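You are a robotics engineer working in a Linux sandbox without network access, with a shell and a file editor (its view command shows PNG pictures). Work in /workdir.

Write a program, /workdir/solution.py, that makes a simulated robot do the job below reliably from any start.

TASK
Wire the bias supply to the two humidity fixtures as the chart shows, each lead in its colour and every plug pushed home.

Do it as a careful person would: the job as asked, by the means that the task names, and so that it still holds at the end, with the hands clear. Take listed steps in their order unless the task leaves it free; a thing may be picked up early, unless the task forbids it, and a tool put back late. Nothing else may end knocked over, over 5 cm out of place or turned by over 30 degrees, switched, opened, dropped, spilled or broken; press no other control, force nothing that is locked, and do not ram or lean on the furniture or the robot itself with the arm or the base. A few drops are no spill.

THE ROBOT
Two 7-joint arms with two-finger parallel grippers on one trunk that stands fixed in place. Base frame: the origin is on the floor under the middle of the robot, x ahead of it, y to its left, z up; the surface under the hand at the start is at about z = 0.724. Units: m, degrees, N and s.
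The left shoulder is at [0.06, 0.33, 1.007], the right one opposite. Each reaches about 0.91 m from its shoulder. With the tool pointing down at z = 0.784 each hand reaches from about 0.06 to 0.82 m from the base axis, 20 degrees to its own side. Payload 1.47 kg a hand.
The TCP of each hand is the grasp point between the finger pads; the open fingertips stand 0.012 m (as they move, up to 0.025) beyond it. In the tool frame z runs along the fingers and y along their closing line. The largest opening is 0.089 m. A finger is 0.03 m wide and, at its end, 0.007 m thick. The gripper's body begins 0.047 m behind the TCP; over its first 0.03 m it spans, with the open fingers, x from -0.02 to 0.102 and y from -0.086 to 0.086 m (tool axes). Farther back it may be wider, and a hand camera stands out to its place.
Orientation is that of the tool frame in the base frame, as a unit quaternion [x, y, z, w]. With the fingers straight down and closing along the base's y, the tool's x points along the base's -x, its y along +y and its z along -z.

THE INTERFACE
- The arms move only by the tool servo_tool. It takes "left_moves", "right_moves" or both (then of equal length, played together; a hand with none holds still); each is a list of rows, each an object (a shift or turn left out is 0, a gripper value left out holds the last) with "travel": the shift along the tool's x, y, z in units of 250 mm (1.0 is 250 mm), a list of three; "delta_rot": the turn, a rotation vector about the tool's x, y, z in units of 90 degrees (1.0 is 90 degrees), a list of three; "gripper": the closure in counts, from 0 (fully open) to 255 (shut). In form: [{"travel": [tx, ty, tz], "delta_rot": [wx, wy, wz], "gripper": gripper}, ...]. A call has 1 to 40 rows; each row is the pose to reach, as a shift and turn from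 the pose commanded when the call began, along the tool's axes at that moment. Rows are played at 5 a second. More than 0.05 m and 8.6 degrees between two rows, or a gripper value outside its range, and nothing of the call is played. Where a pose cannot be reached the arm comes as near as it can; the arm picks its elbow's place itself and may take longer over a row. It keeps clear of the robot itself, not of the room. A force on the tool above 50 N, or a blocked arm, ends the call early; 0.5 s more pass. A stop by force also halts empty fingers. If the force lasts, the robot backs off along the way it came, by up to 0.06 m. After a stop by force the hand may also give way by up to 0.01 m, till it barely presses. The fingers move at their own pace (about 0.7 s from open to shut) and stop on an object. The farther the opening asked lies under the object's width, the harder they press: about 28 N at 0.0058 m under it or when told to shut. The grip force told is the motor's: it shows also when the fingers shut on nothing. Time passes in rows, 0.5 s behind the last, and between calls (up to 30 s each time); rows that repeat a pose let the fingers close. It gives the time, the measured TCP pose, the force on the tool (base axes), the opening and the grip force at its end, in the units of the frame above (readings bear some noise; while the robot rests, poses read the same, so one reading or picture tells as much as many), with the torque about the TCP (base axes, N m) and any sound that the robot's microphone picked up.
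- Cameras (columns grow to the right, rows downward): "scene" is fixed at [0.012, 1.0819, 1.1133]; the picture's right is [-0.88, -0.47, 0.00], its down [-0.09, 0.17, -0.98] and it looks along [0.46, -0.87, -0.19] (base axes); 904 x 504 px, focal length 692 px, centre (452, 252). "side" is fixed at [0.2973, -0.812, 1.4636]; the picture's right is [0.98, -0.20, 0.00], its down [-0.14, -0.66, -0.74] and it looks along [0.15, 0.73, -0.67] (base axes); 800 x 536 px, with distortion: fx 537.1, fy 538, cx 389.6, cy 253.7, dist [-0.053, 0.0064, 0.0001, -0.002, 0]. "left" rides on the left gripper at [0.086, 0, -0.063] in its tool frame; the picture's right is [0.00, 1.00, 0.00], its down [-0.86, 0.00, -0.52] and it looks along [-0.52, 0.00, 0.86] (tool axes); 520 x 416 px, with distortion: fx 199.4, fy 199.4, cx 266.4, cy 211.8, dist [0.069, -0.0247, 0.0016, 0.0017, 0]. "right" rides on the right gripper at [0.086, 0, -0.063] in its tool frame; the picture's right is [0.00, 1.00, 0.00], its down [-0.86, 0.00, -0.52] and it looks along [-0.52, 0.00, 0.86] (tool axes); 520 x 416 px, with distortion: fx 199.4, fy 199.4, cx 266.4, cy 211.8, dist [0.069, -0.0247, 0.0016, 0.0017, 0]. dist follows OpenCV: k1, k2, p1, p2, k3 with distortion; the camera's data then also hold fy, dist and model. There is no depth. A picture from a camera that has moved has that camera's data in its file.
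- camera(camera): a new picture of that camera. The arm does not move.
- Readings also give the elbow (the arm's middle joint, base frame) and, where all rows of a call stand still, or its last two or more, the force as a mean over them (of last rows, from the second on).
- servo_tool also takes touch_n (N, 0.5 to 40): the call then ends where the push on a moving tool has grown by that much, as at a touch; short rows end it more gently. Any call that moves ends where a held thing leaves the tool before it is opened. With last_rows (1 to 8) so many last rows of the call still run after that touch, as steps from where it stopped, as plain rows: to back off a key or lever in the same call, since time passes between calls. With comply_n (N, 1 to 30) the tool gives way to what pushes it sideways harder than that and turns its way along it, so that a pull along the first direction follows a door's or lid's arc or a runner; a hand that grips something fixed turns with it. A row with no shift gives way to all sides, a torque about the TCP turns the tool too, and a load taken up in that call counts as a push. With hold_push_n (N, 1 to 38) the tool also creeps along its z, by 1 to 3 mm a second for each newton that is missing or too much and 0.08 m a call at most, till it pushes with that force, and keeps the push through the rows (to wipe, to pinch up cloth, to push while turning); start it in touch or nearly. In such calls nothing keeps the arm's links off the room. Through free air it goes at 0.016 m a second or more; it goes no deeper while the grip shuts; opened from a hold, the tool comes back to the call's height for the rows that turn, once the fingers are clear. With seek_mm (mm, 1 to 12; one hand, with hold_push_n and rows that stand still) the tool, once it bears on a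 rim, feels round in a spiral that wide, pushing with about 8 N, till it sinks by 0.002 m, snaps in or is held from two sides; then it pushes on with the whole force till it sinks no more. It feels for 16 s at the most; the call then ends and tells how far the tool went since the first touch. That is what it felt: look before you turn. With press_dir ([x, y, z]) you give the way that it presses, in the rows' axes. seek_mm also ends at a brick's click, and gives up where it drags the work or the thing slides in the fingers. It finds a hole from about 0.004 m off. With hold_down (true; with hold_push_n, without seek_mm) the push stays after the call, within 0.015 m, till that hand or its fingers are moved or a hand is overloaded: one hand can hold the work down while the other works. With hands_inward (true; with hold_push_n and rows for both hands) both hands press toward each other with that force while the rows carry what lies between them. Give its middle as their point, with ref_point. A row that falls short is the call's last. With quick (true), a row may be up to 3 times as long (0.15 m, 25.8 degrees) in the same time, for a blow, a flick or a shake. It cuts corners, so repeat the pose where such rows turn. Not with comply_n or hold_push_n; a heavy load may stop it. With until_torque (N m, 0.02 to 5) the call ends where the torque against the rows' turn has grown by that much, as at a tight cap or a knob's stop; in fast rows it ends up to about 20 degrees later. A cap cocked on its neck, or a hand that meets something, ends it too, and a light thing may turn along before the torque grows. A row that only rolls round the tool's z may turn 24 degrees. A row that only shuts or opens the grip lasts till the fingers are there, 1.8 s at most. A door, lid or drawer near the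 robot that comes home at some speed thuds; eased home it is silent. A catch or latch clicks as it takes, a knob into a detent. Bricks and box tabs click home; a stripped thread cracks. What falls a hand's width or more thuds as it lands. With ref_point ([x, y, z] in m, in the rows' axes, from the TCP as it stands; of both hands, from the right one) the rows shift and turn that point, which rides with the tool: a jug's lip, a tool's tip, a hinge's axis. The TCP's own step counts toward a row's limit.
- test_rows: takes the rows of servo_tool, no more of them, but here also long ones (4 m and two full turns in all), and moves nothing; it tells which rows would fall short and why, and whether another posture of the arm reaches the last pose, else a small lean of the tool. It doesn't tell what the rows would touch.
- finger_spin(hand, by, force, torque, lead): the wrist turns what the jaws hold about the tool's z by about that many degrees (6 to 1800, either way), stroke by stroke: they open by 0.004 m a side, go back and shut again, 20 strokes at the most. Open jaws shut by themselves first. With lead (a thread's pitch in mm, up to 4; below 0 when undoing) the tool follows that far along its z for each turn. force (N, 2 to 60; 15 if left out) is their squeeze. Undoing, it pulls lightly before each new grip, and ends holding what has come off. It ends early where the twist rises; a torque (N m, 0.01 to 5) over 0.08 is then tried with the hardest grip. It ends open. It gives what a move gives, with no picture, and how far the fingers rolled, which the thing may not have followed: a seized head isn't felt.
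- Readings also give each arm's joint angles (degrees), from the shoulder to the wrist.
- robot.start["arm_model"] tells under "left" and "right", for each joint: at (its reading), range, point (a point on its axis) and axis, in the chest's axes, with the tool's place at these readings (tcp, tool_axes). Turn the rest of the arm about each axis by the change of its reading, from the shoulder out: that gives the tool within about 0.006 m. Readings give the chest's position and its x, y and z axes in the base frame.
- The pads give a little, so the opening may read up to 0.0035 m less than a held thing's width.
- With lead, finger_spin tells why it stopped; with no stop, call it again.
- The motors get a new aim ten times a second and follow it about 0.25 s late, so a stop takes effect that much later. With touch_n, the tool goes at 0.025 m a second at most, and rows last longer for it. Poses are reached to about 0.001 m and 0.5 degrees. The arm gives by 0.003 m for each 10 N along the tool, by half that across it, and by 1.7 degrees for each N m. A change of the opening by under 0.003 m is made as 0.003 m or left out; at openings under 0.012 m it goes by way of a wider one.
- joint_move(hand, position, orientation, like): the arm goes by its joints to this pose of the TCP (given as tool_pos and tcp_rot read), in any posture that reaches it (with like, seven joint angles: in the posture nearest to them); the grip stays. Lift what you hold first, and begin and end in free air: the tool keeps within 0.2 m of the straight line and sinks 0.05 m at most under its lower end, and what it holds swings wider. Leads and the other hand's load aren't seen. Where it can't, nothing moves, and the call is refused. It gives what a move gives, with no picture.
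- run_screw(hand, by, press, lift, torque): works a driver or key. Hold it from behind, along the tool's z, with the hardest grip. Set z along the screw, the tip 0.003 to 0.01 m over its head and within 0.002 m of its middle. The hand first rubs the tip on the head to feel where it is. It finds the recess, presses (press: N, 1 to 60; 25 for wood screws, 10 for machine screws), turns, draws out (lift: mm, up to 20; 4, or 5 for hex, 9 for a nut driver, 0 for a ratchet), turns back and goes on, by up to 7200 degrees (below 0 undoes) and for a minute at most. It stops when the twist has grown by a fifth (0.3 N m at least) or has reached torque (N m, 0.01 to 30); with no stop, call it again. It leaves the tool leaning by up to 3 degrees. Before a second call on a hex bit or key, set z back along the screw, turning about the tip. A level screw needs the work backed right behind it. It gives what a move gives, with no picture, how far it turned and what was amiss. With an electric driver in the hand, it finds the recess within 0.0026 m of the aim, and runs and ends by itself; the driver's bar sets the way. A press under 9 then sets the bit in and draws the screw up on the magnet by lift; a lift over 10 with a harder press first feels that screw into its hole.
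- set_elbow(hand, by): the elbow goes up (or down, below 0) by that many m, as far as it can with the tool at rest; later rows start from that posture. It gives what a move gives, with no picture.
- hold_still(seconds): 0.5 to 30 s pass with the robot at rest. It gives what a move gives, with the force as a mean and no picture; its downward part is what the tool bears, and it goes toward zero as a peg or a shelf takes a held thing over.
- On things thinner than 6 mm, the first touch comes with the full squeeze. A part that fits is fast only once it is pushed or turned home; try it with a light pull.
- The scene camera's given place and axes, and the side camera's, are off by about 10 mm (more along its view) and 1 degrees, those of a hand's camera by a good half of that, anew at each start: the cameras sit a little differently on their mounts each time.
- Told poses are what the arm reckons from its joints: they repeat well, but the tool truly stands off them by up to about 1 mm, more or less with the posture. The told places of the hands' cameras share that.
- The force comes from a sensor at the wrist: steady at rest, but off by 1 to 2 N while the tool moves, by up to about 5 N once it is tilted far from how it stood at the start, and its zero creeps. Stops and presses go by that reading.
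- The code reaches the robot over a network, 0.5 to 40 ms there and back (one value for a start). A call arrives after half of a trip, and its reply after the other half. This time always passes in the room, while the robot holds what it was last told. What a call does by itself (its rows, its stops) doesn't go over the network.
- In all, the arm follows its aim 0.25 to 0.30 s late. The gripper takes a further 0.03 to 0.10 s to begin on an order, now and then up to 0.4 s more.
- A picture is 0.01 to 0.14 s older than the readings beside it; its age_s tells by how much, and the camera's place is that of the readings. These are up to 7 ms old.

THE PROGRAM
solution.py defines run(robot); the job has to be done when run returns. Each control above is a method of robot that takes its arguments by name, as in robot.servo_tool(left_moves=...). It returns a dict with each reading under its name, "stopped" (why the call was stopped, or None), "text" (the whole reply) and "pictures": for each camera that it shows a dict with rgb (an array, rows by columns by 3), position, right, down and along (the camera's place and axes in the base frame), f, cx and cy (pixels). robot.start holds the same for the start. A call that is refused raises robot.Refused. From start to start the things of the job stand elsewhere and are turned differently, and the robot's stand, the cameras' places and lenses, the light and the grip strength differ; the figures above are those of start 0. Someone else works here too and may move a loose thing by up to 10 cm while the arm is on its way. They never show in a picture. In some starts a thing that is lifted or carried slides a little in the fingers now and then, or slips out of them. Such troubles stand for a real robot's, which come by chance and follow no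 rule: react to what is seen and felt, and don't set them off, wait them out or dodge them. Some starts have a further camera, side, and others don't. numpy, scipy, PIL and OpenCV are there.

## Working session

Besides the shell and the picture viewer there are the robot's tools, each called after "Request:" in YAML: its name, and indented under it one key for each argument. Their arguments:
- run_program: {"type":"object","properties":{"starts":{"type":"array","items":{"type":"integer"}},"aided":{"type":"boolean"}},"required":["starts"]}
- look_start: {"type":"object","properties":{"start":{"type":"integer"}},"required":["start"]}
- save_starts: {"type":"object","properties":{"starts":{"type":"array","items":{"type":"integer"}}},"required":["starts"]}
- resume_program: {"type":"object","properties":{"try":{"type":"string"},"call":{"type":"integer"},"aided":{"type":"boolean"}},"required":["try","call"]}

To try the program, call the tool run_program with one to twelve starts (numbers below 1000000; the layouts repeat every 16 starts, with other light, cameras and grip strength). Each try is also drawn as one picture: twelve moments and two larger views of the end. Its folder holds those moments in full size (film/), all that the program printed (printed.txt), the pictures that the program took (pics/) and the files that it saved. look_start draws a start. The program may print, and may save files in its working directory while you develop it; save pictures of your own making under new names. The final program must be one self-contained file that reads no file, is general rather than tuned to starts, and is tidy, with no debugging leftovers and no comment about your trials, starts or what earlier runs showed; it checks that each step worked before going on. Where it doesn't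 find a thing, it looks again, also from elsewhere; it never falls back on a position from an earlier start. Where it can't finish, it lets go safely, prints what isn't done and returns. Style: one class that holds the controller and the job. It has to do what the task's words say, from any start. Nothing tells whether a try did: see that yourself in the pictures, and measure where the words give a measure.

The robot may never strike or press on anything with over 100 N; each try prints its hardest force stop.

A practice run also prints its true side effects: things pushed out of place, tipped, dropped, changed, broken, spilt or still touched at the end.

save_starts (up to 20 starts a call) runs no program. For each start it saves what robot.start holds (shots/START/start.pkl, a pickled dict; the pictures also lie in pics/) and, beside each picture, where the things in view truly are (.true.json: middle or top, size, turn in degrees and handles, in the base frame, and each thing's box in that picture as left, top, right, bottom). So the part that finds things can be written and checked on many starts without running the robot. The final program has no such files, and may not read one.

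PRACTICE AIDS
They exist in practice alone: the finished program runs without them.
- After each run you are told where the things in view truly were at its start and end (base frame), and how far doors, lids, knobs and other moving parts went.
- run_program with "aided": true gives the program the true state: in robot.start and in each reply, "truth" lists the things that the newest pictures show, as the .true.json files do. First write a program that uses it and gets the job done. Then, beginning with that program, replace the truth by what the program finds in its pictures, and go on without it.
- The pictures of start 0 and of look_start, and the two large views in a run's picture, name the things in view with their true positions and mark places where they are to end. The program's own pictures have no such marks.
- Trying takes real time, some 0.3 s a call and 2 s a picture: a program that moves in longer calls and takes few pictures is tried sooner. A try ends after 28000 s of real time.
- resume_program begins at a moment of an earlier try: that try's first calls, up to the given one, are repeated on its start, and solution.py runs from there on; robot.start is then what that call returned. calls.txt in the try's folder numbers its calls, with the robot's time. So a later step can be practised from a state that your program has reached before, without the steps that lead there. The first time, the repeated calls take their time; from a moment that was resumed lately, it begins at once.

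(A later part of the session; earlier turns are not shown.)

View /workdir/my/r.png

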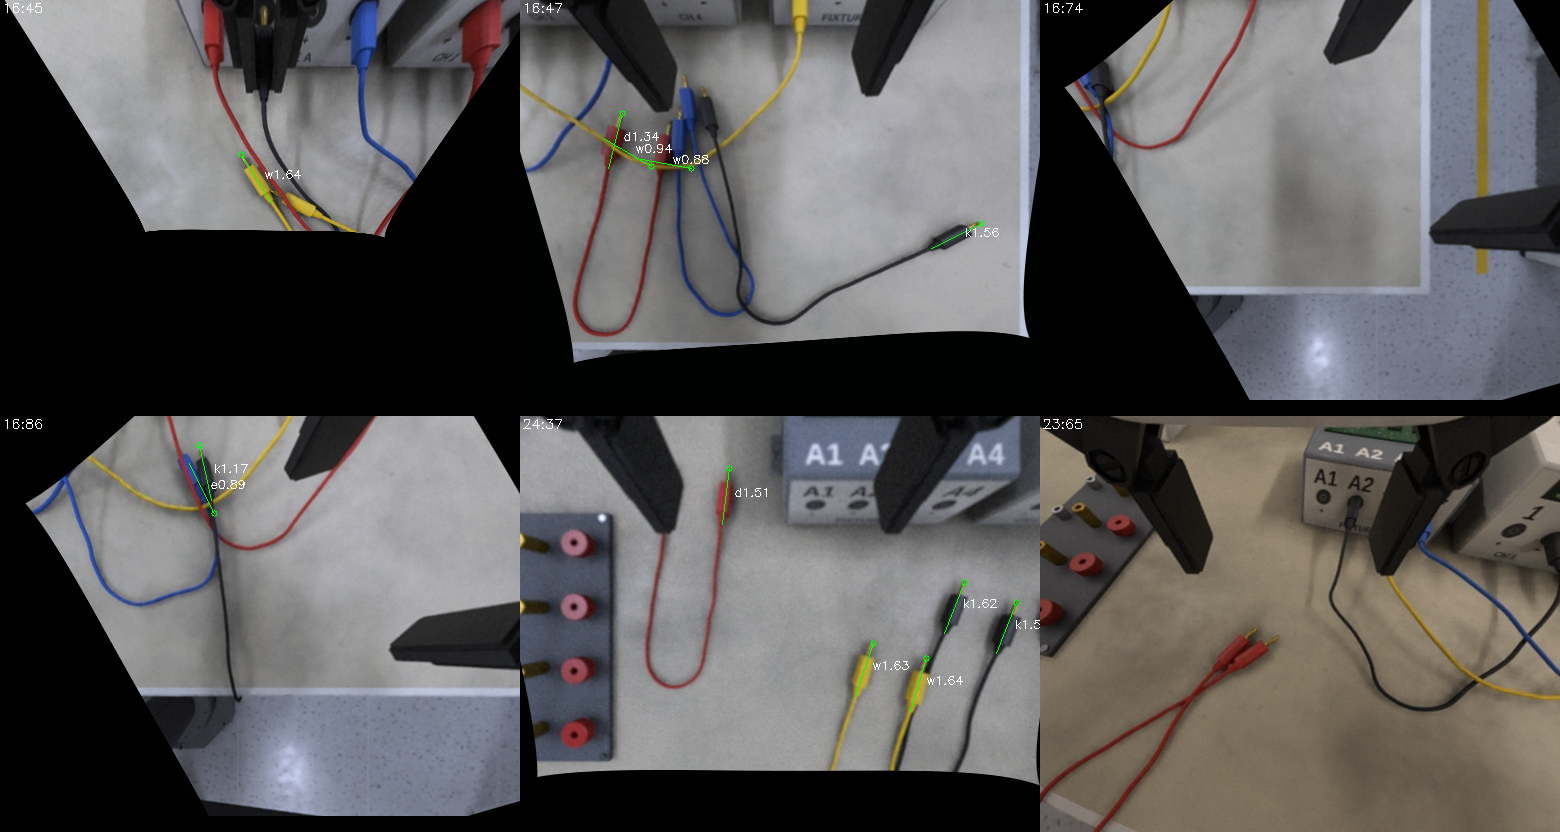

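```bash
cd /workdir && ls && wc -l src/*.py && cat src/a_head.py src/b_motion.py src/c_calib.py
```

```text
__pycache__
ba.py
build.sh
cv.py
ed.py
exp_base.py
jacks.py
kin.py
lg.sh
mosaic.py
my
off.py
pics
runs
shots
show.py
sm.py
solution.py
src
start0
t_col.py
t_det.py
t_pull.py
t_rect.py
t_top.py
vis.py
  124 src/a_head.py
  130 src/b_motion.py
  153 src/c_calib.py
  179 src/d_plugs.py
   25 src/dev_base.py
   12 src/dev_collect.py
   32 src/dev_job.py
  159 src/e_handle.py
  110 src/f_job.py
  924 total
"""Wires the bias supply to the two humidity fixtures with eight banana leads.

The work is planned in the bench frame: its origin is on the bench top under the middle of the
row of jacks, x points into the panels, y to the left and z up. A hand's pose is
(x, y, z, yaw, pitch, roll) in m and degrees; with all angles 0 the fingers point down and a
held plug points along x.
"""
from itertools import product
from types import SimpleNamespace

import cv2
import numpy as np
from scipy import ndimage
from scipy.optimize import least_squares, linear_sum_assignment
from scipy.spatial.transform import Rotation

# The chart: supply output, lead colour, fixture jack.
CHART = [("1", "red", "A1"), ("2", "black", "A2"), ("5", "yellow", "A3"), ("6", "blue", "A4"),
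         ("3", "yellow", "B1"), ("4", "blue", "B2"), ("7", "red", "B3"), ("8", "black", "B4")]
COLOURS = ("red", "yellow", "blue", "black")

# The instruments: their jacks from left to right, and the box that each belongs to.
JACKS = "A1 A2 A3 A4 1 2 3 4 5 6 7 8 B1 B2 B3 B4".split()
PITCH = 0.036
JACK_Y = np.r_[0.319 - PITCH * np.arange(4), 0.126 - PITCH * np.arange(8),
               -0.211 - PITCH * np.arange(4)]
JACK_Z = 0.042
JACK_BOX = np.repeat([0, 1, 2], [4, 8, 4])

# The leads: how red, yellow and blue differ from the bench top's colour, and a plug's measures
# along its axis from its middle.
TINTS = np.array([(0.56, 0.21, 0.23), (0.46, 0.40, 0.14), (0.19, 0.27, 0.54)]) - 1 / 3
LIGHTS = np.array([0.42, 0.85, 0.55])
PLUG_Z = 0.006
PIN_TIP = 0.028
PIN_LENGTH = 0.016
# How a plug looks from above: weight, whether brass, and places along and across it in mm.
PLUG_PATTERN = [(1.0, False, range(-15, 12, 2), (-5, -3.7, 0, 3.7, 5)),  # body
                (0.2, False, range(-26, -16, 2), (-2, 0, 2)),  # boot
                (0.2, False, range(-44, -28, 2), (0,)),  # cord
                (0.25, True, range(15, 27, 2), (0,)),  # pin
                (-0.5, False, range(-15, 12, 2), (-8, 8)),  # beside the body
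                (-0.5, False, (14, 16, 19), (-5, -4, 4, 5)),  # beside the pin
                (-0.15, False, range(-32, -21, 2), (-6, 6)),  # beside the boot
                (-0.2, False, range(31, 44, 2), (0,))]  # beyond the pin
PLUG_SCORE = 0.7
SURE_SCORE = 1.05
CORD_LENGTH = 0.34
CORD_STEP = 0.004

# The robot.
SIDE = {"left": 1, "right": -1}
OTHER = {"left": "right", "right": "left"}
SHOULDER = np.array([0.06, 0.33])
DOWN = Rotation.from_quat([0, 1, 0, 0])
FULL_GAP = 0.0888
REST_BEARING = {"left": 5.0, "right": -30.0}
REST_JOINTS = np.array([-90.0, 49.0, 109.0, 125.0, -46.0, 80.0, -128.0])
REACH = (0.22, 0.72)
# By distance from the shoulder: how far the hand turns against the sense of its elbow.
TURN_LIMIT = ((0.3, 0.4, 0.5, 0.6, 0.7), (42, 38, 32, 23, 10))
FINGERTIP = 0.025
WRIST = 0.28
# How far the aim has to lead the tool's pose for each newton of push along x.
GIVE = np.array([0.0005, 0.0, 0.00017, 0.0, 0.05, 0.0])

# The handling: the opening round a plug, how far behind its middle it is held, and TCP heights.
OPEN_GAP = 0.021
HOLD = 0.008
CLEAR_Z = 0.115
VIEW_Z = 0.12
CARRY_Z = 0.13


def heading(yaw):
    """The level unit vector at a yaw in degrees."""
    return np.array([np.cos(np.radians(yaw)), np.sin(np.radians(yaw))])


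def wrap(angle):
    """An angle in degrees, brought into [-180, 180)."""
    return (angle + 180.0) % 360.0 - 180.0


def ramp(value, none, full):
    return np.clip((value - none) / (full - none), 0.0, 1.0)


def grid(along, across):
    return np.reshape(np.meshgrid(along, across), (2, -1)).T


def place(points, xy, yaw):
    """Points given along and across a heading from a spot, as bench points."""
    return xy + points @ np.array([heading(yaw), heading(yaw + 90)])


def on_bench(xy):
    """Whether a point is on the free part of the bench top."""
    return -0.34 < xy[0] < (-0.012 if abs(xy[1]) < 0.35 else 0.08) and -0.45 < xy[1] < 0.52


def attitude(pose):
    """The rotation of the tool frame at a pose."""
    return Rotation.from_euler("ZYX", [pose[3], -pose[4], pose[5]], degrees=True) * DOWN


def pose_at(xy, z, yaw=0.0, pitch=0.0, roll=0.0):
    return np.array([xy[0], xy[1], z, yaw, pitch, roll], float)


class BiasWiring:
    """The controller and the job."""

    def __init__(self, robot):
        self.robot = robot
        self.reply = robot.start
        self.arms = {hand: SimpleNamespace(origin=np.zeros(3), yaw=0.0, mount=np.zeros(6),
                                           jacks=None, sense=0, aim=np.zeros(6), resting=False)
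                     for hand in SIDE}
        self.plugs = []
        for hand in SIDE:
            self.arms[hand].aim = self.measured(hand)

    # ------------------------------------------------------------------ moving

    def to_base(self, hand, pose):
        arm = self.arms[hand]
        turn = Rotation.from_euler("z", arm.yaw, degrees=True)
        return np.r_[arm.origin + turn.apply(pose[:3]), pose[3] + arm.yaw, pose[4:]]

    def to_bench(self, hand, pose):
        arm = self.arms[hand]
        turn = Rotation.from_euler("z", -arm.yaw, degrees=True)
        return np.r_[turn.apply(pose[:3] - arm.origin), pose[3] - arm.yaw, pose[4:]]

    def set_frame(self, hand, origin, yaw):
        """Places the bench frame as this arm reckons it."""
        arm = self.arms[hand]
        aim = self.to_base(hand, arm.aim)
        arm.origin, arm.yaw = np.array(origin), yaw
        arm.aim = self.to_bench(hand, aim)

    def measured(self, hand):
        turn = Rotation.from_quat(self.reply[hand + "_tcp_rot"]) * DOWN.inv()
        yaw, pitch, roll = turn.as_euler("ZYX", degrees=True)
        pose = self.to_bench(hand, np.r_[self.reply[hand + "_tool_pos"], yaw, -pitch, roll])
        near = self.arms[hand].aim[3]
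        pose[3] = near + wrap(pose[3] - near)
        return pose

    def force(self, hand):
        turn = Rotation.from_euler("z", -self.arms[hand].yaw, degrees=True)
        return turn.apply(self.reply[hand + "_force"])

    def gap(self, hand):
        return self.reply[hand + "_finger_gap"]

    def move(self, hand, *poses, gap=None, step=0.04, loaded=False, **options):
        """Takes a hand straight through the poses; tells whether it got there unstopped.

        `gap` is the opening to take, above the work if the way leads there. `loaded` marks a move
        that ends in contact, where the measured pose says nothing about the commanded one.
        """
        arm = self.arms[hand]
        arm.resting, path = False, [arm.aim]
        for pose in poses:
            start, change = path[-1], pose - path[-1]
            count = max(np.linalg.norm(change[:3]) / step, np.abs(change[3:]).sum() / 8.0, 1)
            count = int(np.ceil(count))
            path += [start + change * k / count for k in range(1, count + 1)]
        for first in range(1, len(path), 40):
            part = path[first:first + 40]
            back = attitude(arm.aim).inv()
            rows = [{"travel": (back.apply(pose[:3] - arm.aim[:3]) / 0.25).tolist(),
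                     "delta_rot": ((back * attitude(pose)).as_rotvec(degrees=True) / 90).tolist()}
                    for pose in part]
            if gap is not None:
                clear = np.argmax([pose[2] > CLEAR_Z - 0.005 for pose in part])
                rows[clear]["gripper"] = int(round(255 * (1 - gap / FULL_GAP)))
            self.reply = self.robot.servo_tool(**{hand + "_moves": rows}, **options)
            now = self.measured(hand)
            if self.reply["stopped"] or "out of reach" in self.reply["text"]:
                arm.aim = now
                return False
            arm.aim = part[-1].copy()
            if not loaded:
                miss = now - arm.aim
                far = np.linalg.norm(miss[:3]) > 0.003 or np.abs(miss[3:]).max() > 1.0
                arm.aim += miss * (1.0 if far else 0.3)
        return True

    @staticmethod
    def rest_pose(hand, sense):
        spot = SHOULDER * [1, SIDE[hand]] + 0.42 * heading(REST_BEARING[hand])
        return pose_at(spot, 0.96, REST_BEARING[hand] + 15 * sense)

    def rest(self, hand, sense):
        """Brings an arm to its resting place with its elbow to the left (sense 1) or right (-1).

        The last joint's end stop lies near the working direction, so the elbow's side decides
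        which way the hand can turn freely.
        """
        arm, side, bearing = self.arms[hand], SIDE[hand], REST_BEARING[hand]
        pose = self.rest_pose(hand, sense)
        like = REST_JOINTS.copy()
        like[::2] *= side * sense
        like[0] -= side * bearing
        self.reply = self.robot.joint_move(hand=hand, position=pose[:3].tolist(),
                                           orientation=attitude(pose).as_quat().tolist(),
                                           like=like.tolist())
        arm.aim = self.to_bench(hand, pose)
        arm.sense, arm.resting = sense, True


    def reach_margin(self, hand, sense, pose):
        """How far a pose lies within an arm's reach, in degrees of turn or the like."""
        base = self.to_base(hand, pose)
        out = base[:2] - SHOULDER * [1, SIDE[hand]]
        radius = np.linalg.norm(out)
        turn = sense * (base[3] - np.degrees(np.arctan2(out[1], out[0])))
        return min(turn + np.interp(radius, *TURN_LIMIT), 240 - turn,
                   400 * (REACH[1] - radius), 400 * (radius - REACH[0]))

    def within_reach(self, hand, pose):
        """The nearest pose that the arm takes with ease."""
        base, sense = self.to_base(hand, pose), self.arms[hand].sense
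        out = base[:2] - SHOULDER * [1, SIDE[hand]]
        radius = np.clip(np.linalg.norm(out), *REACH)
        bearing = np.degrees(np.arctan2(out[1], out[0]))
        base[:2] += radius * heading(bearing) - out
        base[3] = bearing + sense * max(sense * (base[3] - bearing), -np.interp(radius, *TURN_LIMIT))
        base[4] = max(base[4], -np.degrees((REACH[1] - radius) / WRIST))
        return self.to_bench(hand, base)

    def travel(self, hand, pose, gap=FULL_GAP):
        """Takes an empty hand to a pose, over the instruments and the cords."""
        start, end = self.arms[hand].aim.copy(), pose.copy()
        way = [corner for corner in (start, end) if corner[2] < CLEAR_Z - 0.005]
        start[2] = end[2] = CLEAR_Z
        return self.move(hand, *way, pose, gap=gap)

    def park(self, hand):
        arm = self.arms[hand]
        if not arm.resting:
            self.travel(hand, self.to_bench(hand, self.rest_pose(hand, arm.sense)))
            self.rest(hand, arm.sense)

    def take_hand(self, hand, sense):
        """Makes this the working hand, with the other one out of its way."""
        self.park(OTHER[hand])
        if self.arms[hand].sense != sense:
            self.park(hand)
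            self.rest(hand, sense)
    # ------------------------------------------------------------------ cameras

    def shoot(self, hand):
        """A picture from a hand camera, with the camera's told pose in the base frame."""
        self.reply = self.robot.hold_still(seconds=0.5)
        data = self.robot.camera(camera=hand)["pictures"][hand]
        axes = np.array([data["right"], data["down"], data["along"]], float).T
        lens = np.array([[data["f"], 0, data["cx"]], [0, data.get("fy", data["f"]), data["cy"]],
                         [0, 0, 1]], float)
        return SimpleNamespace(hand=hand, rgb=np.asarray(data["rgb"], np.float32), lens=lens,
                               dist=np.array(data.get("dist", np.zeros(5)), float),
                               told_axes=Rotation.from_matrix(axes).as_matrix(),
                               told_place=np.array(data["position"], float),
                               tool=self.measured(hand), gap=self.gap(hand))

    @staticmethod
    def locate(view, mount, origin, yaw):
        """Sets a view's true place and axes in the bench frame."""
        back = Rotation.from_euler("z", -yaw, degrees=True).as_matrix()
        view.axes = back @ view.told_axes @ Rotation.from_rotvec(mount[3:]).as_matrix()
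        view.place = back @ (view.told_place + view.told_axes @ mount[:3] - origin)
        return view

    def look(self, hand):
        arm = self.arms[hand]
        return self.locate(self.shoot(hand), arm.mount, arm.origin, arm.yaw)

    @staticmethod
    def project(view, points):
        """Pixels of points; those far outside the field of view land far outside the picture."""
        local = (np.asarray(points) - view.place) @ view.axes
        depth = np.maximum(local[..., 2], 1e-3)
        x, y = np.clip(local[..., 0] / depth, -1.6, 1.6), np.clip(local[..., 1] / depth, -1.3, 1.3)
        k1, k2, p1, p2, k3 = view.dist
        r2 = x * x + y * y
        scale = 1 + r2 * (k1 + r2 * (k2 + r2 * k3))
        u = x * scale + 2 * p1 * x * y + p2 * (r2 + 2 * x * x)
        v = y * scale + p1 * (r2 + 2 * y * y) + 2 * p2 * x * y
        return np.stack([u, v], -1) * view.lens.diagonal()[:2] + view.lens[:2, 2]

    @staticmethod
    def rays(view, pixels):
        flat = cv2.undistortPoints(np.array(pixels, float).reshape(-1, 1, 2), view.lens, view.dist)
        return np.c_[flat[:, 0], np.ones(len(flat))] @ view.axes.T

    # ------------------------------------------------------------------ finding the jacks

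    @staticmethod
    def dark_discs(view):
        """Middles of the dark ellipses in a picture: the collars of free jacks."""
        grey = cv2.GaussianBlur(cv2.cvtColor(view.rgb, cv2.COLOR_RGB2GRAY), (0, 0), 0.6)
        ground = cv2.morphologyEx(grey, cv2.MORPH_CLOSE, np.ones((27, 27), np.uint8))
        dark = cv2.resize(grey / np.maximum(ground, 1), None, fx=3, fy=3) < 0.62
        found = []
        for rim in cv2.findContours(dark.astype(np.uint8), cv2.RETR_LIST, cv2.CHAIN_APPROX_NONE)[0]:
            if not 150 < -cv2.contourArea(rim, True) < 9000:
                continue
            middle, size, turn = cv2.fitEllipse(rim)
            spokes = (rim[:, 0] - middle) @ np.c_[heading(turn), heading(turn + 90)]
            if size[0] > 0.3 * size[1] and np.linalg.norm(2 * spokes / size, axis=1).std() < 0.05:
                found.append((np.array(middle) - 1) / 3)
        return np.reshape(found, (-1, 2))

    def match_row(self, view, height, middle_y, leeway):
        """Finds the row's pattern among a view's discs, its middle within `leeway` of `middle_y`.

        Gives the row's middle and yaw and the (jack, disc) pairs, or None where it is unsure.
        """
        if len(view.discs) < 6:
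            return None
        rays = self.rays(view, view.discs)
        spots = rays[:, :2] * ((height - view.place[2]) / np.minimum(rays[:, 2:], -1e-3))
        yaws = np.arange(-35.0, 35.0, 0.5)
        depths = heading(yaws).T @ spots.T
        votes = np.exp(-0.5 * ((depths[:, :, None] - depths[:, None, :]) / 0.003) ** 2)
        i, j = np.unravel_index(votes.sum(2).argmax(), depths.shape)
        members = np.flatnonzero(votes[i, j] > 0.3)
        across = heading(yaws[i] + 90)
        ahead = view.place[:2] + depths[i, j] * heading(yaws[i])
        scales = np.arange(0.8, 1.2, 0.005)
        shifts = (middle_y - ahead[1]) / across[1] + np.arange(-leeway, leeway, 0.002)
        along = scales[:, None, None] * (spots[members] @ across) - shifts[None, :, None]
        misses = np.abs(along[..., None] - JACK_Y)
        scores = np.exp(-0.5 * (misses.min(3) / 0.005) ** 2).sum(2)
        a, b = np.unravel_index(scores.argmax(), scores.shape)
        rival = scores[:, np.abs(shifts - shifts[b]) > 0.025].max(initial=0)
        if scores[a, b] < max(5.5, rival + 0.6):
            return None
        middle = view.place + scales[a] * (np.r_[ahead, height] - view.place)
        middle[:2] += shifts[b] * across
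        pairs = [(miss.argmin(), disc) for disc, miss in zip(members, misses[a, b])
                 if miss.min() < 0.006]
        return SimpleNamespace(middle=middle, yaw=yaws[i], pairs=pairs)

    def adjust(self, hand, views):
        """Fits the camera's mount and the jacks' places to the views; tells if the fit is good."""
        arm = self.arms[hand]

        def jacks_of(x):
            row = np.c_[np.zeros(16), JACK_Y, JACK_Z + x[10] * JACK_Y]
            return row + x[11:].reshape(3, 3)[JACK_BOX]

        def misses(x):
            out = [x[:3] / 0.02, x[3:6] / 0.04, x[10:11] / 0.005, x[11:] / 0.001]
            for view in views:
                if view.pairs:
                    jack, disc = np.transpose(view.pairs)
                    self.locate(view, x[:6], x[6:9], x[9])
                    out.append((self.project(view, jacks_of(x)[jack]) - view.discs[disc]).ravel())
            return np.concatenate(out)

        x = np.r_[arm.mount, arm.origin, arm.yaw, np.zeros(10)]
        for reach in (4.0, 2.0, 1.0):
            x = least_squares(misses, x, loss="soft_l1", f_scale=0.5, x_scale="jac").x
            for view in views:
                pixels = self.project(self.locate(view, x[:6], x[6:9], x[9]), jacks_of(x))
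                apart = np.linalg.norm(pixels[:, None] - view.discs[None], axis=2)
                view.pairs = list(zip(*np.nonzero(apart < reach)))
        if sum(len(view.pairs) >= 5 for view in views) < 6:
            return False
        arm.mount, arm.jacks = x[:6], jacks_of(x)
        self.set_frame(hand, x[6:9], x[9])
        return True

    def calibrate(self, hand):
        """Finds the jacks with a hand's camera and, from several sides, how that camera sits."""
        side = SIDE[hand]
        for x, y in ((0.44, 0.16), (0.42, 0.08), (0.46, 0.24), (0.38, 0.0), (0.36, 0.2)):
            self.move(hand, pose_at((x, side * y - 0.12), 0.93, pitch=18), gap=FULL_GAP)
            view = self.look(hand)
            view.discs = self.dark_discs(view)
            row = self.match_row(view, 0.76, -0.12, 0.2)
            if row and len(row.pairs) >= 10:
                break
        else:
            return False
        view.pairs, views = row.pairs, [view]
        self.set_frame(hand, row.middle - [0, 0, JACK_Z], row.yaw)
        stations = np.array([(-0.11, 0.26, 0.15, -15, 18, 0), (-0.11, 0.18, 0.15, 5, 12, -22),
                             (-0.11, 0.12, 0.15, 5, 12, 22), (-0.10, 0.08, 0.14, 35, 15, 0),
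                             (-0.07, 0.05, 0.11, 0, 0, 0), (-0.07, 0.22, 0.11, 0, 0, 0)])
        for shift in (0.0, 0.02):
            for station in stations + shift * np.array([-1, -1, 1, 0, 0, 0]):
                self.move(hand, station * [1, side, 1, side, 1, side])
                view = self.look(hand)
                view.discs = self.dark_discs(view)
                row = self.match_row(view, JACK_Z, 0.0, 0.03)
                view.pairs = row.pairs if row else []
                views.append(view)
            if self.adjust(hand, views):
                return True
        return False
```

```bash
cd /workdir && cat src/d_plugs.py
```

```text
    # ------------------------------------------------------------------ finding the plugs

    def top_view(self, view, height=PLUG_Z):
        """Redraws a picture as seen from above, with how much of each mm each colour covers."""
        corner = view.place[:2] - [0.20, 0.26]
        x, y = np.mgrid[:400, :520] * 0.001 + corner[:, None, None]
        points = np.dstack([x, y, np.full_like(x, height)])
        pixels = self.project(view, points).astype(np.float32)
        rgb = cv2.remap(view.rgb, pixels, None, cv2.INTER_LINEAR) + 1
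        seen = ((pixels > 1) & (pixels < np.array(view.rgb.shape[1::-1]) - 2)).all(2)

        tool = attitude(view.tool).as_matrix()
        eye, sight = (view.place - view.tool[:3]) @ tool, (points - view.place) @ tool
        passing = eye + sight * (0.012 - eye[0]) / np.minimum(sight[..., :1], -1e-6)
        beside, down = np.abs(passing[..., 1]) - view.gap / 2, passing[..., 2]
        seen &= (down > 0.028) | (down > -0.022) & (
            (beside < -0.002 - 0.15 * view.gap) | (beside > 0.024 - 0.5 * down))

        def around(image, usual):
            steps = np.clip(100 * np.where(seen, image, usual), 1, 255).astype(np.uint8)
            return cv2.medianBlur(steps, 51) / 100

        bench = seen & (x > -0.30) & (x < -0.03) & (np.abs(y) < 0.42)
        rgb /= np.median(rgb[bench if bench.sum() > 5000 else seen], axis=0)
        tint = rgb / rgb.sum(2, keepdims=True) - 1 / 3
        light = rgb.mean(2) / around(rgb.mean(2), 1)
        lengths = np.linalg.norm(TINTS, axis=1)
        shares = tint @ TINTS.T / lengths
        shares = np.where(shares == shares.max(2, keepdims=True), shares / lengths, 0)
        shares *= np.minimum(1, light[..., None] / LIGHTS)
        cover = {name: ramp(shares[..., k], 0.35, 0.75) for k, name in enumerate(COLOURS[:3])}
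        cover["brass"] = ramp(shares[..., 1], 0.1, 0.3)

        # Black plastic differs from shadow in being a little darker or a little bluer.
        cool = 1 + 6 * cv2.GaussianBlur(tint[..., 2] - tint[..., 0], (0, 0), 0.8)
        cool = np.clip(cool - around(cool, 1), 0, 0.35)
        cool *= ramp(ndimage.maximum_filter(shares[..., 2], 5), 0.55, 0.3)
        cover["black"] = ramp(1 - light + cool, 0.52, 0.7) * ramp(shares.max(2), 0.55, 0.35)
        return SimpleNamespace(corner=corner, eye=view.place - [0, 0, height], seen=seen, rgb=rgb,
                               cover={k: np.float32(v * seen) for k, v in cover.items()})

    @staticmethod
    def sample(top, image, points):
        """Values of one of a top view's images at bench points."""
        cells = ((points - top.corner) * 1000)[..., ::-1].astype(np.float32)
        cells = cells.reshape(-1, points.shape[-2], 2)
        return cv2.remap(np.float32(image), cells, None, cv2.INTER_LINEAR).reshape(points.shape[:-1])

    def plug_score(self, top, colour, middles, yaw):
        """How much the top view looks like a plug with this heading at each of the middles."""
        axes = np.array([heading(yaw), heading(yaw + 90)])
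        slant = np.abs(axes @ (middles.mean(0) - top.eye[:2])) / top.eye[2]
        stretch = 0.001 + slant * [0.00012, 0.00045]
        score = 0.0
        for weight, metal, along, across in PLUG_PATTERN:
            spots = grid(along, across) * stretch @ axes
            image = top.cover["brass" if metal else colour]
            score += weight * self.sample(top, image, middles[:, None] + spots).mean(1)
        return score

    def fit_plug(self, top, colour, near, yaws):
        """The plug that fits best close to a point, with about one of these headings."""
        best = SimpleNamespace(colour=colour, xy=near, yaw=0.0, score=-1.0)
        for pace, turns in ((0.002, yaws), (0.0005, np.arange(-10, 11, 2))):
            middles = best.xy + pace * np.mgrid[-5:6, -5:6].reshape(2, -1).T
            for yaw in best.yaw + np.array(turns):
                score = self.plug_score(top, colour, middles, yaw)
                if score.max() > best.score:
                    best.xy, best.yaw, best.score = middles[score.argmax()], wrap(yaw), score.max()
        return best

    def find_plugs(self, top):
        """The loose plugs that a top view shows whole."""
        plugs = []
        for colour in COLOURS:
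            bulk = cv2.GaussianBlur(top.cover[colour], (0, 0), 5.0)
            peaks = np.argwhere((bulk == ndimage.maximum_filter(bulk, 11)) & (bulk > 0.42)
                                & (cv2.blur(top.cover[colour], (41, 41)) < 0.62))
            fits = []
            for spot in top.corner + 0.001 * peaks:
                if on_bench(spot) and np.linalg.norm(spot - top.eye[:2]) < top.eye[2]:
                    fit = self.fit_plug(top, colour, spot, range(-180, 180, 12))
                    fits += [fit, self.fit_plug(top, colour, spot, [fit.yaw + 180])]
            for plug in sorted(fits, key=lambda fit: -fit.score):
                if plug.score > PLUG_SCORE and all(
                        other.colour != colour or np.linalg.norm(other.xy - plug.xy) > 0.024
                        for other in plugs):
                    plugs.append(plug)
        outline = grid((-0.036, 0, 0.03), (-0.008, 0.008))
        return [plug for plug in plugs
                if self.sample(top, top.seen, place(outline, plug.xy, plug.yaw)).all()]

    def trace_cord(self, top, plug):
        """The run of a plug's cord from its boot on, as rows of x, y and heading to the plug."""
        image = cv2.GaussianBlur(top.cover[plug.colour], (0, 0), 1.2)
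        paths = np.r_[plug.xy - PIN_TIP * heading(plug.yaw), plug.yaw][None, None]
        scores, turns = np.zeros(1), np.arange(-12, 13, 4)
        for _ in range(50):
            yaws = (paths[:, -1, 2:] + turns).ravel()
            paths = paths.repeat(len(turns), 0)
            ends = paths[:, -1, :2] - CORD_STEP * heading(yaws).T
            scores = (scores[:, None] - 0.003 * turns ** 2).ravel() + self.sample(top, image, ends)
            keep = np.argsort(-scores)[:400]
            paths, scores = np.hstack([paths, np.c_[ends, yaws][:, None]])[keep], scores[keep]
        shown = self.sample(top, image, paths[0, :, :2]) > 0.35
        hidden = self.sample(top, sum(top.cover[name] for name in COLOURS), paths[0, :, :2]) > 0.35
        lost = np.argmax(np.r_[np.convolve(shown | hidden, np.ones(3))[2:] == 0, True])
        return paths[0, :np.flatnonzero(shown[:lost]).max(initial=0) + 1]

    def clutter(self, top, plug, cord):
        """What lies about in a top view, apart from this plug and its own cord."""
        def stroke(points, width):
            cells = np.int32(np.round((np.array(points) - top.corner) * 1000))[:, ::-1]
            return cv2.polylines(np.zeros(top.seen.shape), [cells.copy()], False, 1.0, width)

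        def along(start, end, width, thing=plug):
            return stroke(place(grid((start, end), (0,)), thing.xy, thing.yaw), width)

        layers = {colour: top.cover[colour].copy() for colour in COLOURS}
        layers[plug.colour] *= (1 - stroke(cord[:, :2], 10)) * (1 - along(-0.02, 0.008, 19))
        for colour in ("yellow", "black"):
            layers[colour] *= 1 - along(0.013, 0.028, 8)
        things = np.uint8(sum(layers.values()) > 0.6)
        things = np.float32(cv2.morphologyEx(things, cv2.MORPH_OPEN, np.ones((2, 2), np.uint8)))
        for other in self.plugs:
            if other.home:
                things += 3 * along(-0.028, 0.012, 28, other)
            elif other.in_view and other is not plug:
                things += 6 * along(-0.015, 0.008, 12, other)
        return things

    def observe(self, hand, xy, yaw=0.0, height=VIEW_Z):
        """Looks down on a spot of the bench and notes where the loose plugs in view now lie."""
        spot = (min(xy[0] + 0.01, -0.03), xy[1])
        self.travel(hand, self.within_reach(hand, pose_at(spot, height, yaw, -20)))
        top = self.top_view(self.look(hand))
        top.plugs = self.find_plugs(top)
        for colour in COLOURS:
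            known = [plug for plug in self.plugs if plug.colour == colour and not plug.home]
            found = [plug for plug in top.plugs if plug.colour == colour]
            apart = np.full((len(known), len(found) + len(known)), 0.18)
            for i, old in enumerate(known):
                old.in_view = False
                for j, new in enumerate(found):
                    distance = np.linalg.norm(new.xy - old.xy)
                    unmoved = distance < 0.008 and abs(wrap(new.yaw - old.yaw)) < 15
                    apart[i, j] = distance if unmoved or new.score > SURE_SCORE else 1.0
            for i, j in zip(*linear_sum_assignment(np.sqrt(apart))):
                if j < len(found):
                    known[i].xy, known[i].yaw, known[i].in_view = found[j].xy, found[j].yaw, True
        return top

    def survey(self):
        """Finds all sixteen plugs, pairs them into leads and gives each its jack."""
        for x in (-0.11, -0.19, -0.05, -0.14):
            sightings = []
            for hand in sorted(SIDE, key=lambda name: self.arms[name].resting):
                self.take_hand(hand, SIDE[hand])
                for y in (0.05, 0.15, 0.25, 0.35):
                    sightings += self.observe(hand, (x, SIDE[hand] * y), height=0.14).plugs
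            groups = {colour: [] for colour in COLOURS}
            for plug in sorted(sightings, key=lambda seen: -seen.score):
                group = groups[plug.colour]
                if len(group) < 4 and plug.score > 0.9 and all(
                        np.linalg.norm(other.xy - plug.xy) > 0.024 for other in group):
                    group.append(plug)
            if all(len(group) == 4 for group in groups.values()):
                break
        else:
            return False
        for output, colour, terminal in CHART:
            group = sorted(groups[colour], key=lambda plug: -plug.xy[1])
            ends = group[:2] if terminal.startswith("A") else group[2:]
            jacks = sorted(map(JACKS.index, (output, terminal)))
            for plug, mate, jack in zip(ends, ends[::-1], jacks):
                plug.mate, plug.jack, plug.home, plug.in_view = mate, jack, False, True
            self.plugs += ends
        return True
```

```bash
cd /workdir && cat src/e_handle.py src/f_job.py
```

```text
    # ------------------------------------------------------------------ taking a plug

    def crowding(self, top, clutter, xy, yaw, along=(-14, 14), across=20):
        """The mm² of clutter where the fingers would go down at a spot."""
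        spots = 0.001 * grid(range(along[0], along[1] + 1), range(-across, across + 1))
        return self.sample(top, clutter, place(spots, xy, yaw)).sum()

    @staticmethod
    def hand_fits(xy, yaw):
        """Whether the lowered hand and its camera stay clear of the instruments."""
        corners = place(np.array([(0.02, 0.07), (0.02, -0.07), (-0.11, 0.04), (-0.11, -0.04)]), xy, yaw)
        return corners[:, 0].max() < -0.003 or np.abs(corners[:, 1]).min() > 0.35

    def lower_on(self, hand, xy, yaw, height):
        """Lowers the fingertips to a height over the bench, or to what they touch first."""
        goal = pose_at(xy, FINGERTIP + height, yaw)
        if not self.travel(hand, pose_at(xy, FINGERTIP + 0.055, yaw), OPEN_GAP):
            return False
        if not self.move(hand, goal, touch_n=4):
            self.move(hand, self.arms[hand].aim + [0, 0, 0.0005, 0, 0, 0])
        return self.measured(hand)[2] < FINGERTIP + 0.0065

    def grip(self, hand, gap):
        aim = self.arms[hand].aim.copy()
        self.move(hand, aim, aim, gap=gap, loaded=True)
        return self.gap(hand)

    def holds_plug(self, hand):
        return 0.0095 < self.gap(hand) < 0.0135

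    def under_wiring(self, xy):
        """Whether a spot lies within the bow of a lead that is plugged in."""
        return xy[0] > -0.165 and any(
            plug.home and plug.mate.home and plug.xy[1] - 0.02 < xy[1] < plug.mate.xy[1] + 0.02
            for plug in self.plugs)

    def plan_pull(self, top, clutter, plug, cord, tried):
        """Chooses where to take a plug's cord, with which hand, and where to draw the plug to."""
        holds, landings, plans = [], [], []
        for k in range(3, len(cord) - 2):
            xy, yaw = cord[k, :2], wrap(cord[k - 1:k + 3, 2].mean())
            if on_bench(xy - [0.035, 0.02]):
                cost = (0.3 * k * CORD_STEP + 0.5 * max(0.0, xy[0] + 0.17)
                        + 0.002 * self.crowding(top, clutter, xy, yaw)
                        + 0.002 * self.crowding(top, clutter, xy, yaw, across=12)
                        + 0.05 * sum(np.linalg.norm(xy - spot) < 0.02 for spot in tried))
                holds.append((cost, k * CORD_STEP, xy, yaw))
        for yaw, way in grid(range(-90, 91, 15), np.arange(0.04, 0.21, 0.015)):
            xy = plug.xy - way * heading(yaw)
            if -0.25 < xy[0] < -0.11 and -0.40 < xy[1] < 0.42:
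                cost = (0.5 * way + 1e-5 * yaw ** 2 + 0.1 * self.under_wiring(xy + [0.02, 0])
                        + 0.0003 * self.crowding(top, clutter, xy, yaw, (-35, 25), 26)
                        + 0.0005 * self.crowding(top, clutter, xy, yaw, (-30, 20), 13))
                landings.append((cost, xy, yaw))
        holds, landings = (sorted(each, key=lambda item: item[0])[:20] for each in (holds, landings))
        for (cost, length, xy, yaw), (more, landing, final) in product(holds, landings):
            end = landing - (PIN_TIP + length) * heading(final)
            boot = plug.mate.xy - PIN_TIP * heading(plug.mate.yaw)
            drag = np.linalg.norm(end - boot) + length + 0.02 - CORD_LENGTH
            if drag > 0 and plug.mate.home:
                continue
            for hand, sense, flip in product(SIDE, (1, -1), (0, -180, 180)):
                arm = self.arms[hand]
                margin = min(self.reach_margin(hand, sense, pose_at(xy, 0, yaw + flip)) + 12,
                             self.reach_margin(hand, sense, pose_at(end, 0, final + flip)) + 15)
                if margin > 0 and self.hand_fits(xy, yaw + flip):
                    bother = 0.02 * arm.resting + 0.04 * (sense != arm.sense) + 0.05 * (flip != 0)
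                    plans.append(SimpleNamespace(
                        cost=cost + more + bother + max(drag, 0), hand=hand, sense=sense, xy=xy,
                        yaw=yaw + flip, end=pose_at(end, FINGERTIP + 0.018, final + flip),
                        landing=landing, final=final))
        return min(plans, key=lambda plan: plan.cost, default=None)

    def pull(self, plug, plan):
        """Draws a plug into the open by its cord, gently enough to leave the wiring in place."""
        hand = plan.hand
        self.take_hand(hand, plan.sense)
        yaw = self.within_reach(hand, pose_at(plan.xy, 0, plan.yaw))[3]
        if self.lower_on(hand, plan.xy, yaw, -0.003):
            if 0.001 < self.grip(hand, 0.0) < 0.009:
                self.move(hand, self.arms[hand].aim + [0, 0, 0.012, 0, 0, 0])
                if self.move(hand, self.within_reach(hand, plan.end), touch_n=4):
                    plug.xy, plug.yaw = plan.landing, plan.final
            self.grip(hand, OPEN_GAP)

    def pick(self, hand, plug, height, back_out):
        """Takes a plug from the bench and lifts it; gives the TCP's height at the grip, or None."""
        xy = plug.xy - HOLD * heading(plug.yaw)
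        yaw = self.within_reach(hand, pose_at(xy, 0, plug.yaw))[3]
        if not self.lower_on(hand, xy, yaw, height):
            return None
        self.grip(hand, 0.0)
        if not self.holds_plug(hand):
            self.grip(hand, OPEN_GAP)
            return None
        level = self.measured(hand)[2]
        xy = xy - back_out * heading(yaw)
        self.move(hand, pose_at(xy, level + 0.008, yaw), pose_at(xy, CARRY_Z, yaw), step=0.025)
        return level

    def put_down(self, hand, plug):
        """Lays a held plug on the bench, or notes where one has left the fingers."""
        arm = self.arms[hand]
        if self.gap(hand) > 0.002:
            spot = (-0.16, arm.aim[1] + 0.3 * (plug.mate.xy[1] - arm.aim[1]))
            self.move(hand, pose_at(arm.aim, CARRY_Z, arm.aim[3]),
                      self.within_reach(hand, pose_at(spot, CARRY_Z - 0.02)), step=0.025)
            self.move(hand, pose_at(arm.aim, FINGERTIP + 0.005, arm.aim[3]), touch_n=4)
        self.grip(hand, OPEN_GAP)
        plug.xy, plug.yaw = arm.aim[:2].copy(), arm.aim[3]

    # ------------------------------------------------------------------ plugging in

    def push(self, hand, mouth):
        """Pushes the held plug along x from the pose that has its tip at the jack's mouth.

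        Gives "home", "missed" (the tip met the rim) or "stuck"; only a plug that is home stays.
        """
        arm, idle, depth = self.arms[hand], self.force(hand), -1.0
        ahead = np.array([1.0, 0, 0, 0, 0, 0])
        goal, outcome = mouth + 0.012 * ahead, "stuck"
        for _ in range(9):
            self.move(hand, goal, step=0.006, loaded=True)
            before, depth = depth, self.measured(hand)[0] - mouth[0]
            force = self.force(hand) - idle
            if "snap" in str(self.reply.get("heard")):
                self.move(hand, mouth + depth * ahead, loaded=True)
                return "home"
            if depth < 0.003 and -force[0] > 14:
                outcome = "missed"
                break
            if not self.holds_plug(hand) or -force[0] > 39 and depth < before + 0.0005:
                break
            goal = arm.aim + GIVE * np.clip(43 + force[0], 1, 12)
            goal[1:3] += 0.0004 * force[1:]
        self.move(hand, mouth + depth * ahead, mouth - 0.01 * ahead, step=0.01)
        return outcome

    def insert(self, hand, plug, level, wary):
        """Carries a held plug to its jack and pushes it home; `wary` stops at a caught cord."""
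        jack = self.arms[hand].jacks[plug.jack]
        mouth = pose_at(jack[:2] - [PIN_TIP + HOLD, 0], level + JACK_Z - PLUG_Z)
        before = mouth - [0.01, 0, 0, 0, 0, 0]
        if not self.move(hand, pose_at(before, CARRY_Z), step=0.025, **{"touch_n": 6} if wary else {}):
            return False
        if not self.move(hand, before + [0, 0, 0.008, 0, 0, 0], step=0.025):
            return False
        for dy, dz in ((0, 0), (0, 3), (0, -3), (0, 6), (3, 1), (-3, 1)):
            shift = np.array([0, dy, dz, 0, 0, 0]) * 0.001
            if not self.holds_plug(hand) or not self.move(hand, before + shift):
                return False
            outcome = self.push(hand, mouth + shift)
            if outcome == "home":
                self.grip(hand, OPEN_GAP)
                plug.home, plug.xy, plug.yaw = True, jack[:2] - [PIN_TIP - PIN_LENGTH, 0], 0.0
            if outcome != "missed":
                break
        return plug.home

    # ------------------------------------------------------------------ the job

    def choose_hand(self, plug):
        """The hand and elbow sense that best reach both a plug and its jack."""
        def merit(choice):
            hand, sense = choice
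            arm = self.arms[hand]
            grasp = pose_at(plug.xy - HOLD * heading(plug.yaw), 0, plug.yaw)
            home = pose_at((-0.02, JACK_Y[plug.jack]), 0)
            margin = min(self.reach_margin(hand, sense, grasp) + 5,
                         self.reach_margin(hand, sense, home))
            return (100 * min(margin, 0) + min(margin, 8) + 6 * (sense == SIDE[hand])
                    + 4 * (sense == arm.sense) + 3 * (not arm.resting))

        return max(((hand, sense) for hand in SIDE for sense in (1, -1)), key=merit)

    def find_again(self, plug):
        """Looks for a loose plug from the hand that is to take it; gives hand and top view."""
        shifts = [(0, 0), (0, 0), (-0.08, 0), (0, 0.12), (0, -0.12), (0.08, 0), (0, 0)]
        for shift in shifts:
            hand, sense = self.choose_hand(plug)
            self.take_hand(hand, sense)
            spot = plug.xy + (0 if plug.in_view else np.array(shift))
            top = self.observe(hand, spot, np.clip(plug.yaw, -60, 60))
            if (plug.in_view and np.linalg.norm(plug.xy - spot) < 0.04
                    and self.choose_hand(plug) == (hand, sense)):
                break
        return hand, top

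    def connect(self, plug):
        """Takes one plug and pushes it home in its jack, freeing it first where cords lie on it."""
        tried, failures, balked, mate_freed = [], 0, False, plug.mate.home
        while failures < 5:
            hand, top = self.find_again(plug)
            if not mate_freed and plug.mate.in_view and self.under_wiring(plug.mate.xy):
                mate_freed = True
                if self.free(top, plug.mate, []):
                    continue
            clutter = self.clutter(top, plug, self.trace_cord(top, plug))
            hold = plug.xy - HOLD * heading(plug.yaw)
            possible = plug.in_view and self.hand_fits(hold, plug.yaw)
            between = self.crowding(top, clutter, hold, plug.yaw, across=12) > 8
            beside = self.crowding(top, clutter, hold, plug.yaw)
            if not possible or between or beside > 150 or balked:
                balked = False
                if len(tried) < 3 + failures and self.free(top, plug, tried):
                    continue
            if not possible:
                return False
            covered = self.crowding(top, clutter, plug.xy, plug.yaw, (0, 30), 9) > 8
            level = self.pick(hand, plug, 0.004 if beside > 8 else 0.0015, 0.03 * covered)
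            if level is not None:
                if self.insert(hand, plug, level, between or covered):
                    return True
                self.put_down(hand, plug)
            balked = level is None and (beside > 8 or failures > 0)
            failures += 1
        return False

    def free(self, top, plug, tried):
        """Tries to draw a plug out of the clutter, by a hold other than those already tried."""
        cord = self.trace_cord(top, plug)
        plan = self.plan_pull(top, self.clutter(top, plug, cord), plug, cord, tried)
        if plan:
            tried.append(plan.xy)
            self.pull(plug, plan)
        return plan is not None

    @staticmethod
    def first_end(plug):
        """The end of a lead to plug in first: its cord should neither cover nor drag the other."""
        def cost(end):
            spread = (JACK_Y[end.jack] - end.mate.xy[1]) * np.sign(end.mate.jack - end.jack)
            return spread if spread > 0.08 else 1 - spread

        return min((plug, plug.mate), key=cost)

    def urgency(self, plug):
        """Plugs that could be taken for another lead's go first, then those near the panels."""
        lookalike = any(other.colour == plug.colour and not other.home
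                        and other is not plug and other is not plug.mate
                        and np.linalg.norm(other.xy - plug.xy) < 0.25 for other in self.plugs)
        return lookalike, plug.xy[0]

    def wire(self):
        for _ in range(2):
            waiting = [plug for plug in self.plugs if not plug.home]
            while waiting:
                first = self.first_end(max(waiting, key=self.urgency))
                for plug in (first, first.mate):
                    if not plug.home:
                        self.connect(plug)
                waiting = [plug for plug in waiting if plug is not first and plug is not first.mate]

    def run(self):
        for hand in SIDE:
            self.rest(hand, SIDE[hand])
        for hand in SIDE:
            self.take_hand(hand, SIDE[hand])
            if not self.calibrate(hand):
                print("Not done: the jacks were not found.")
                return
        if not self.survey():
            print("Not done: the plugs were not found.")
            return
        self.wire()
        for plug in self.plugs:
            if not plug.home:
                print(f"Not done: the {plug.colour} plug for jack {JACKS[plug.jack]}.")
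```

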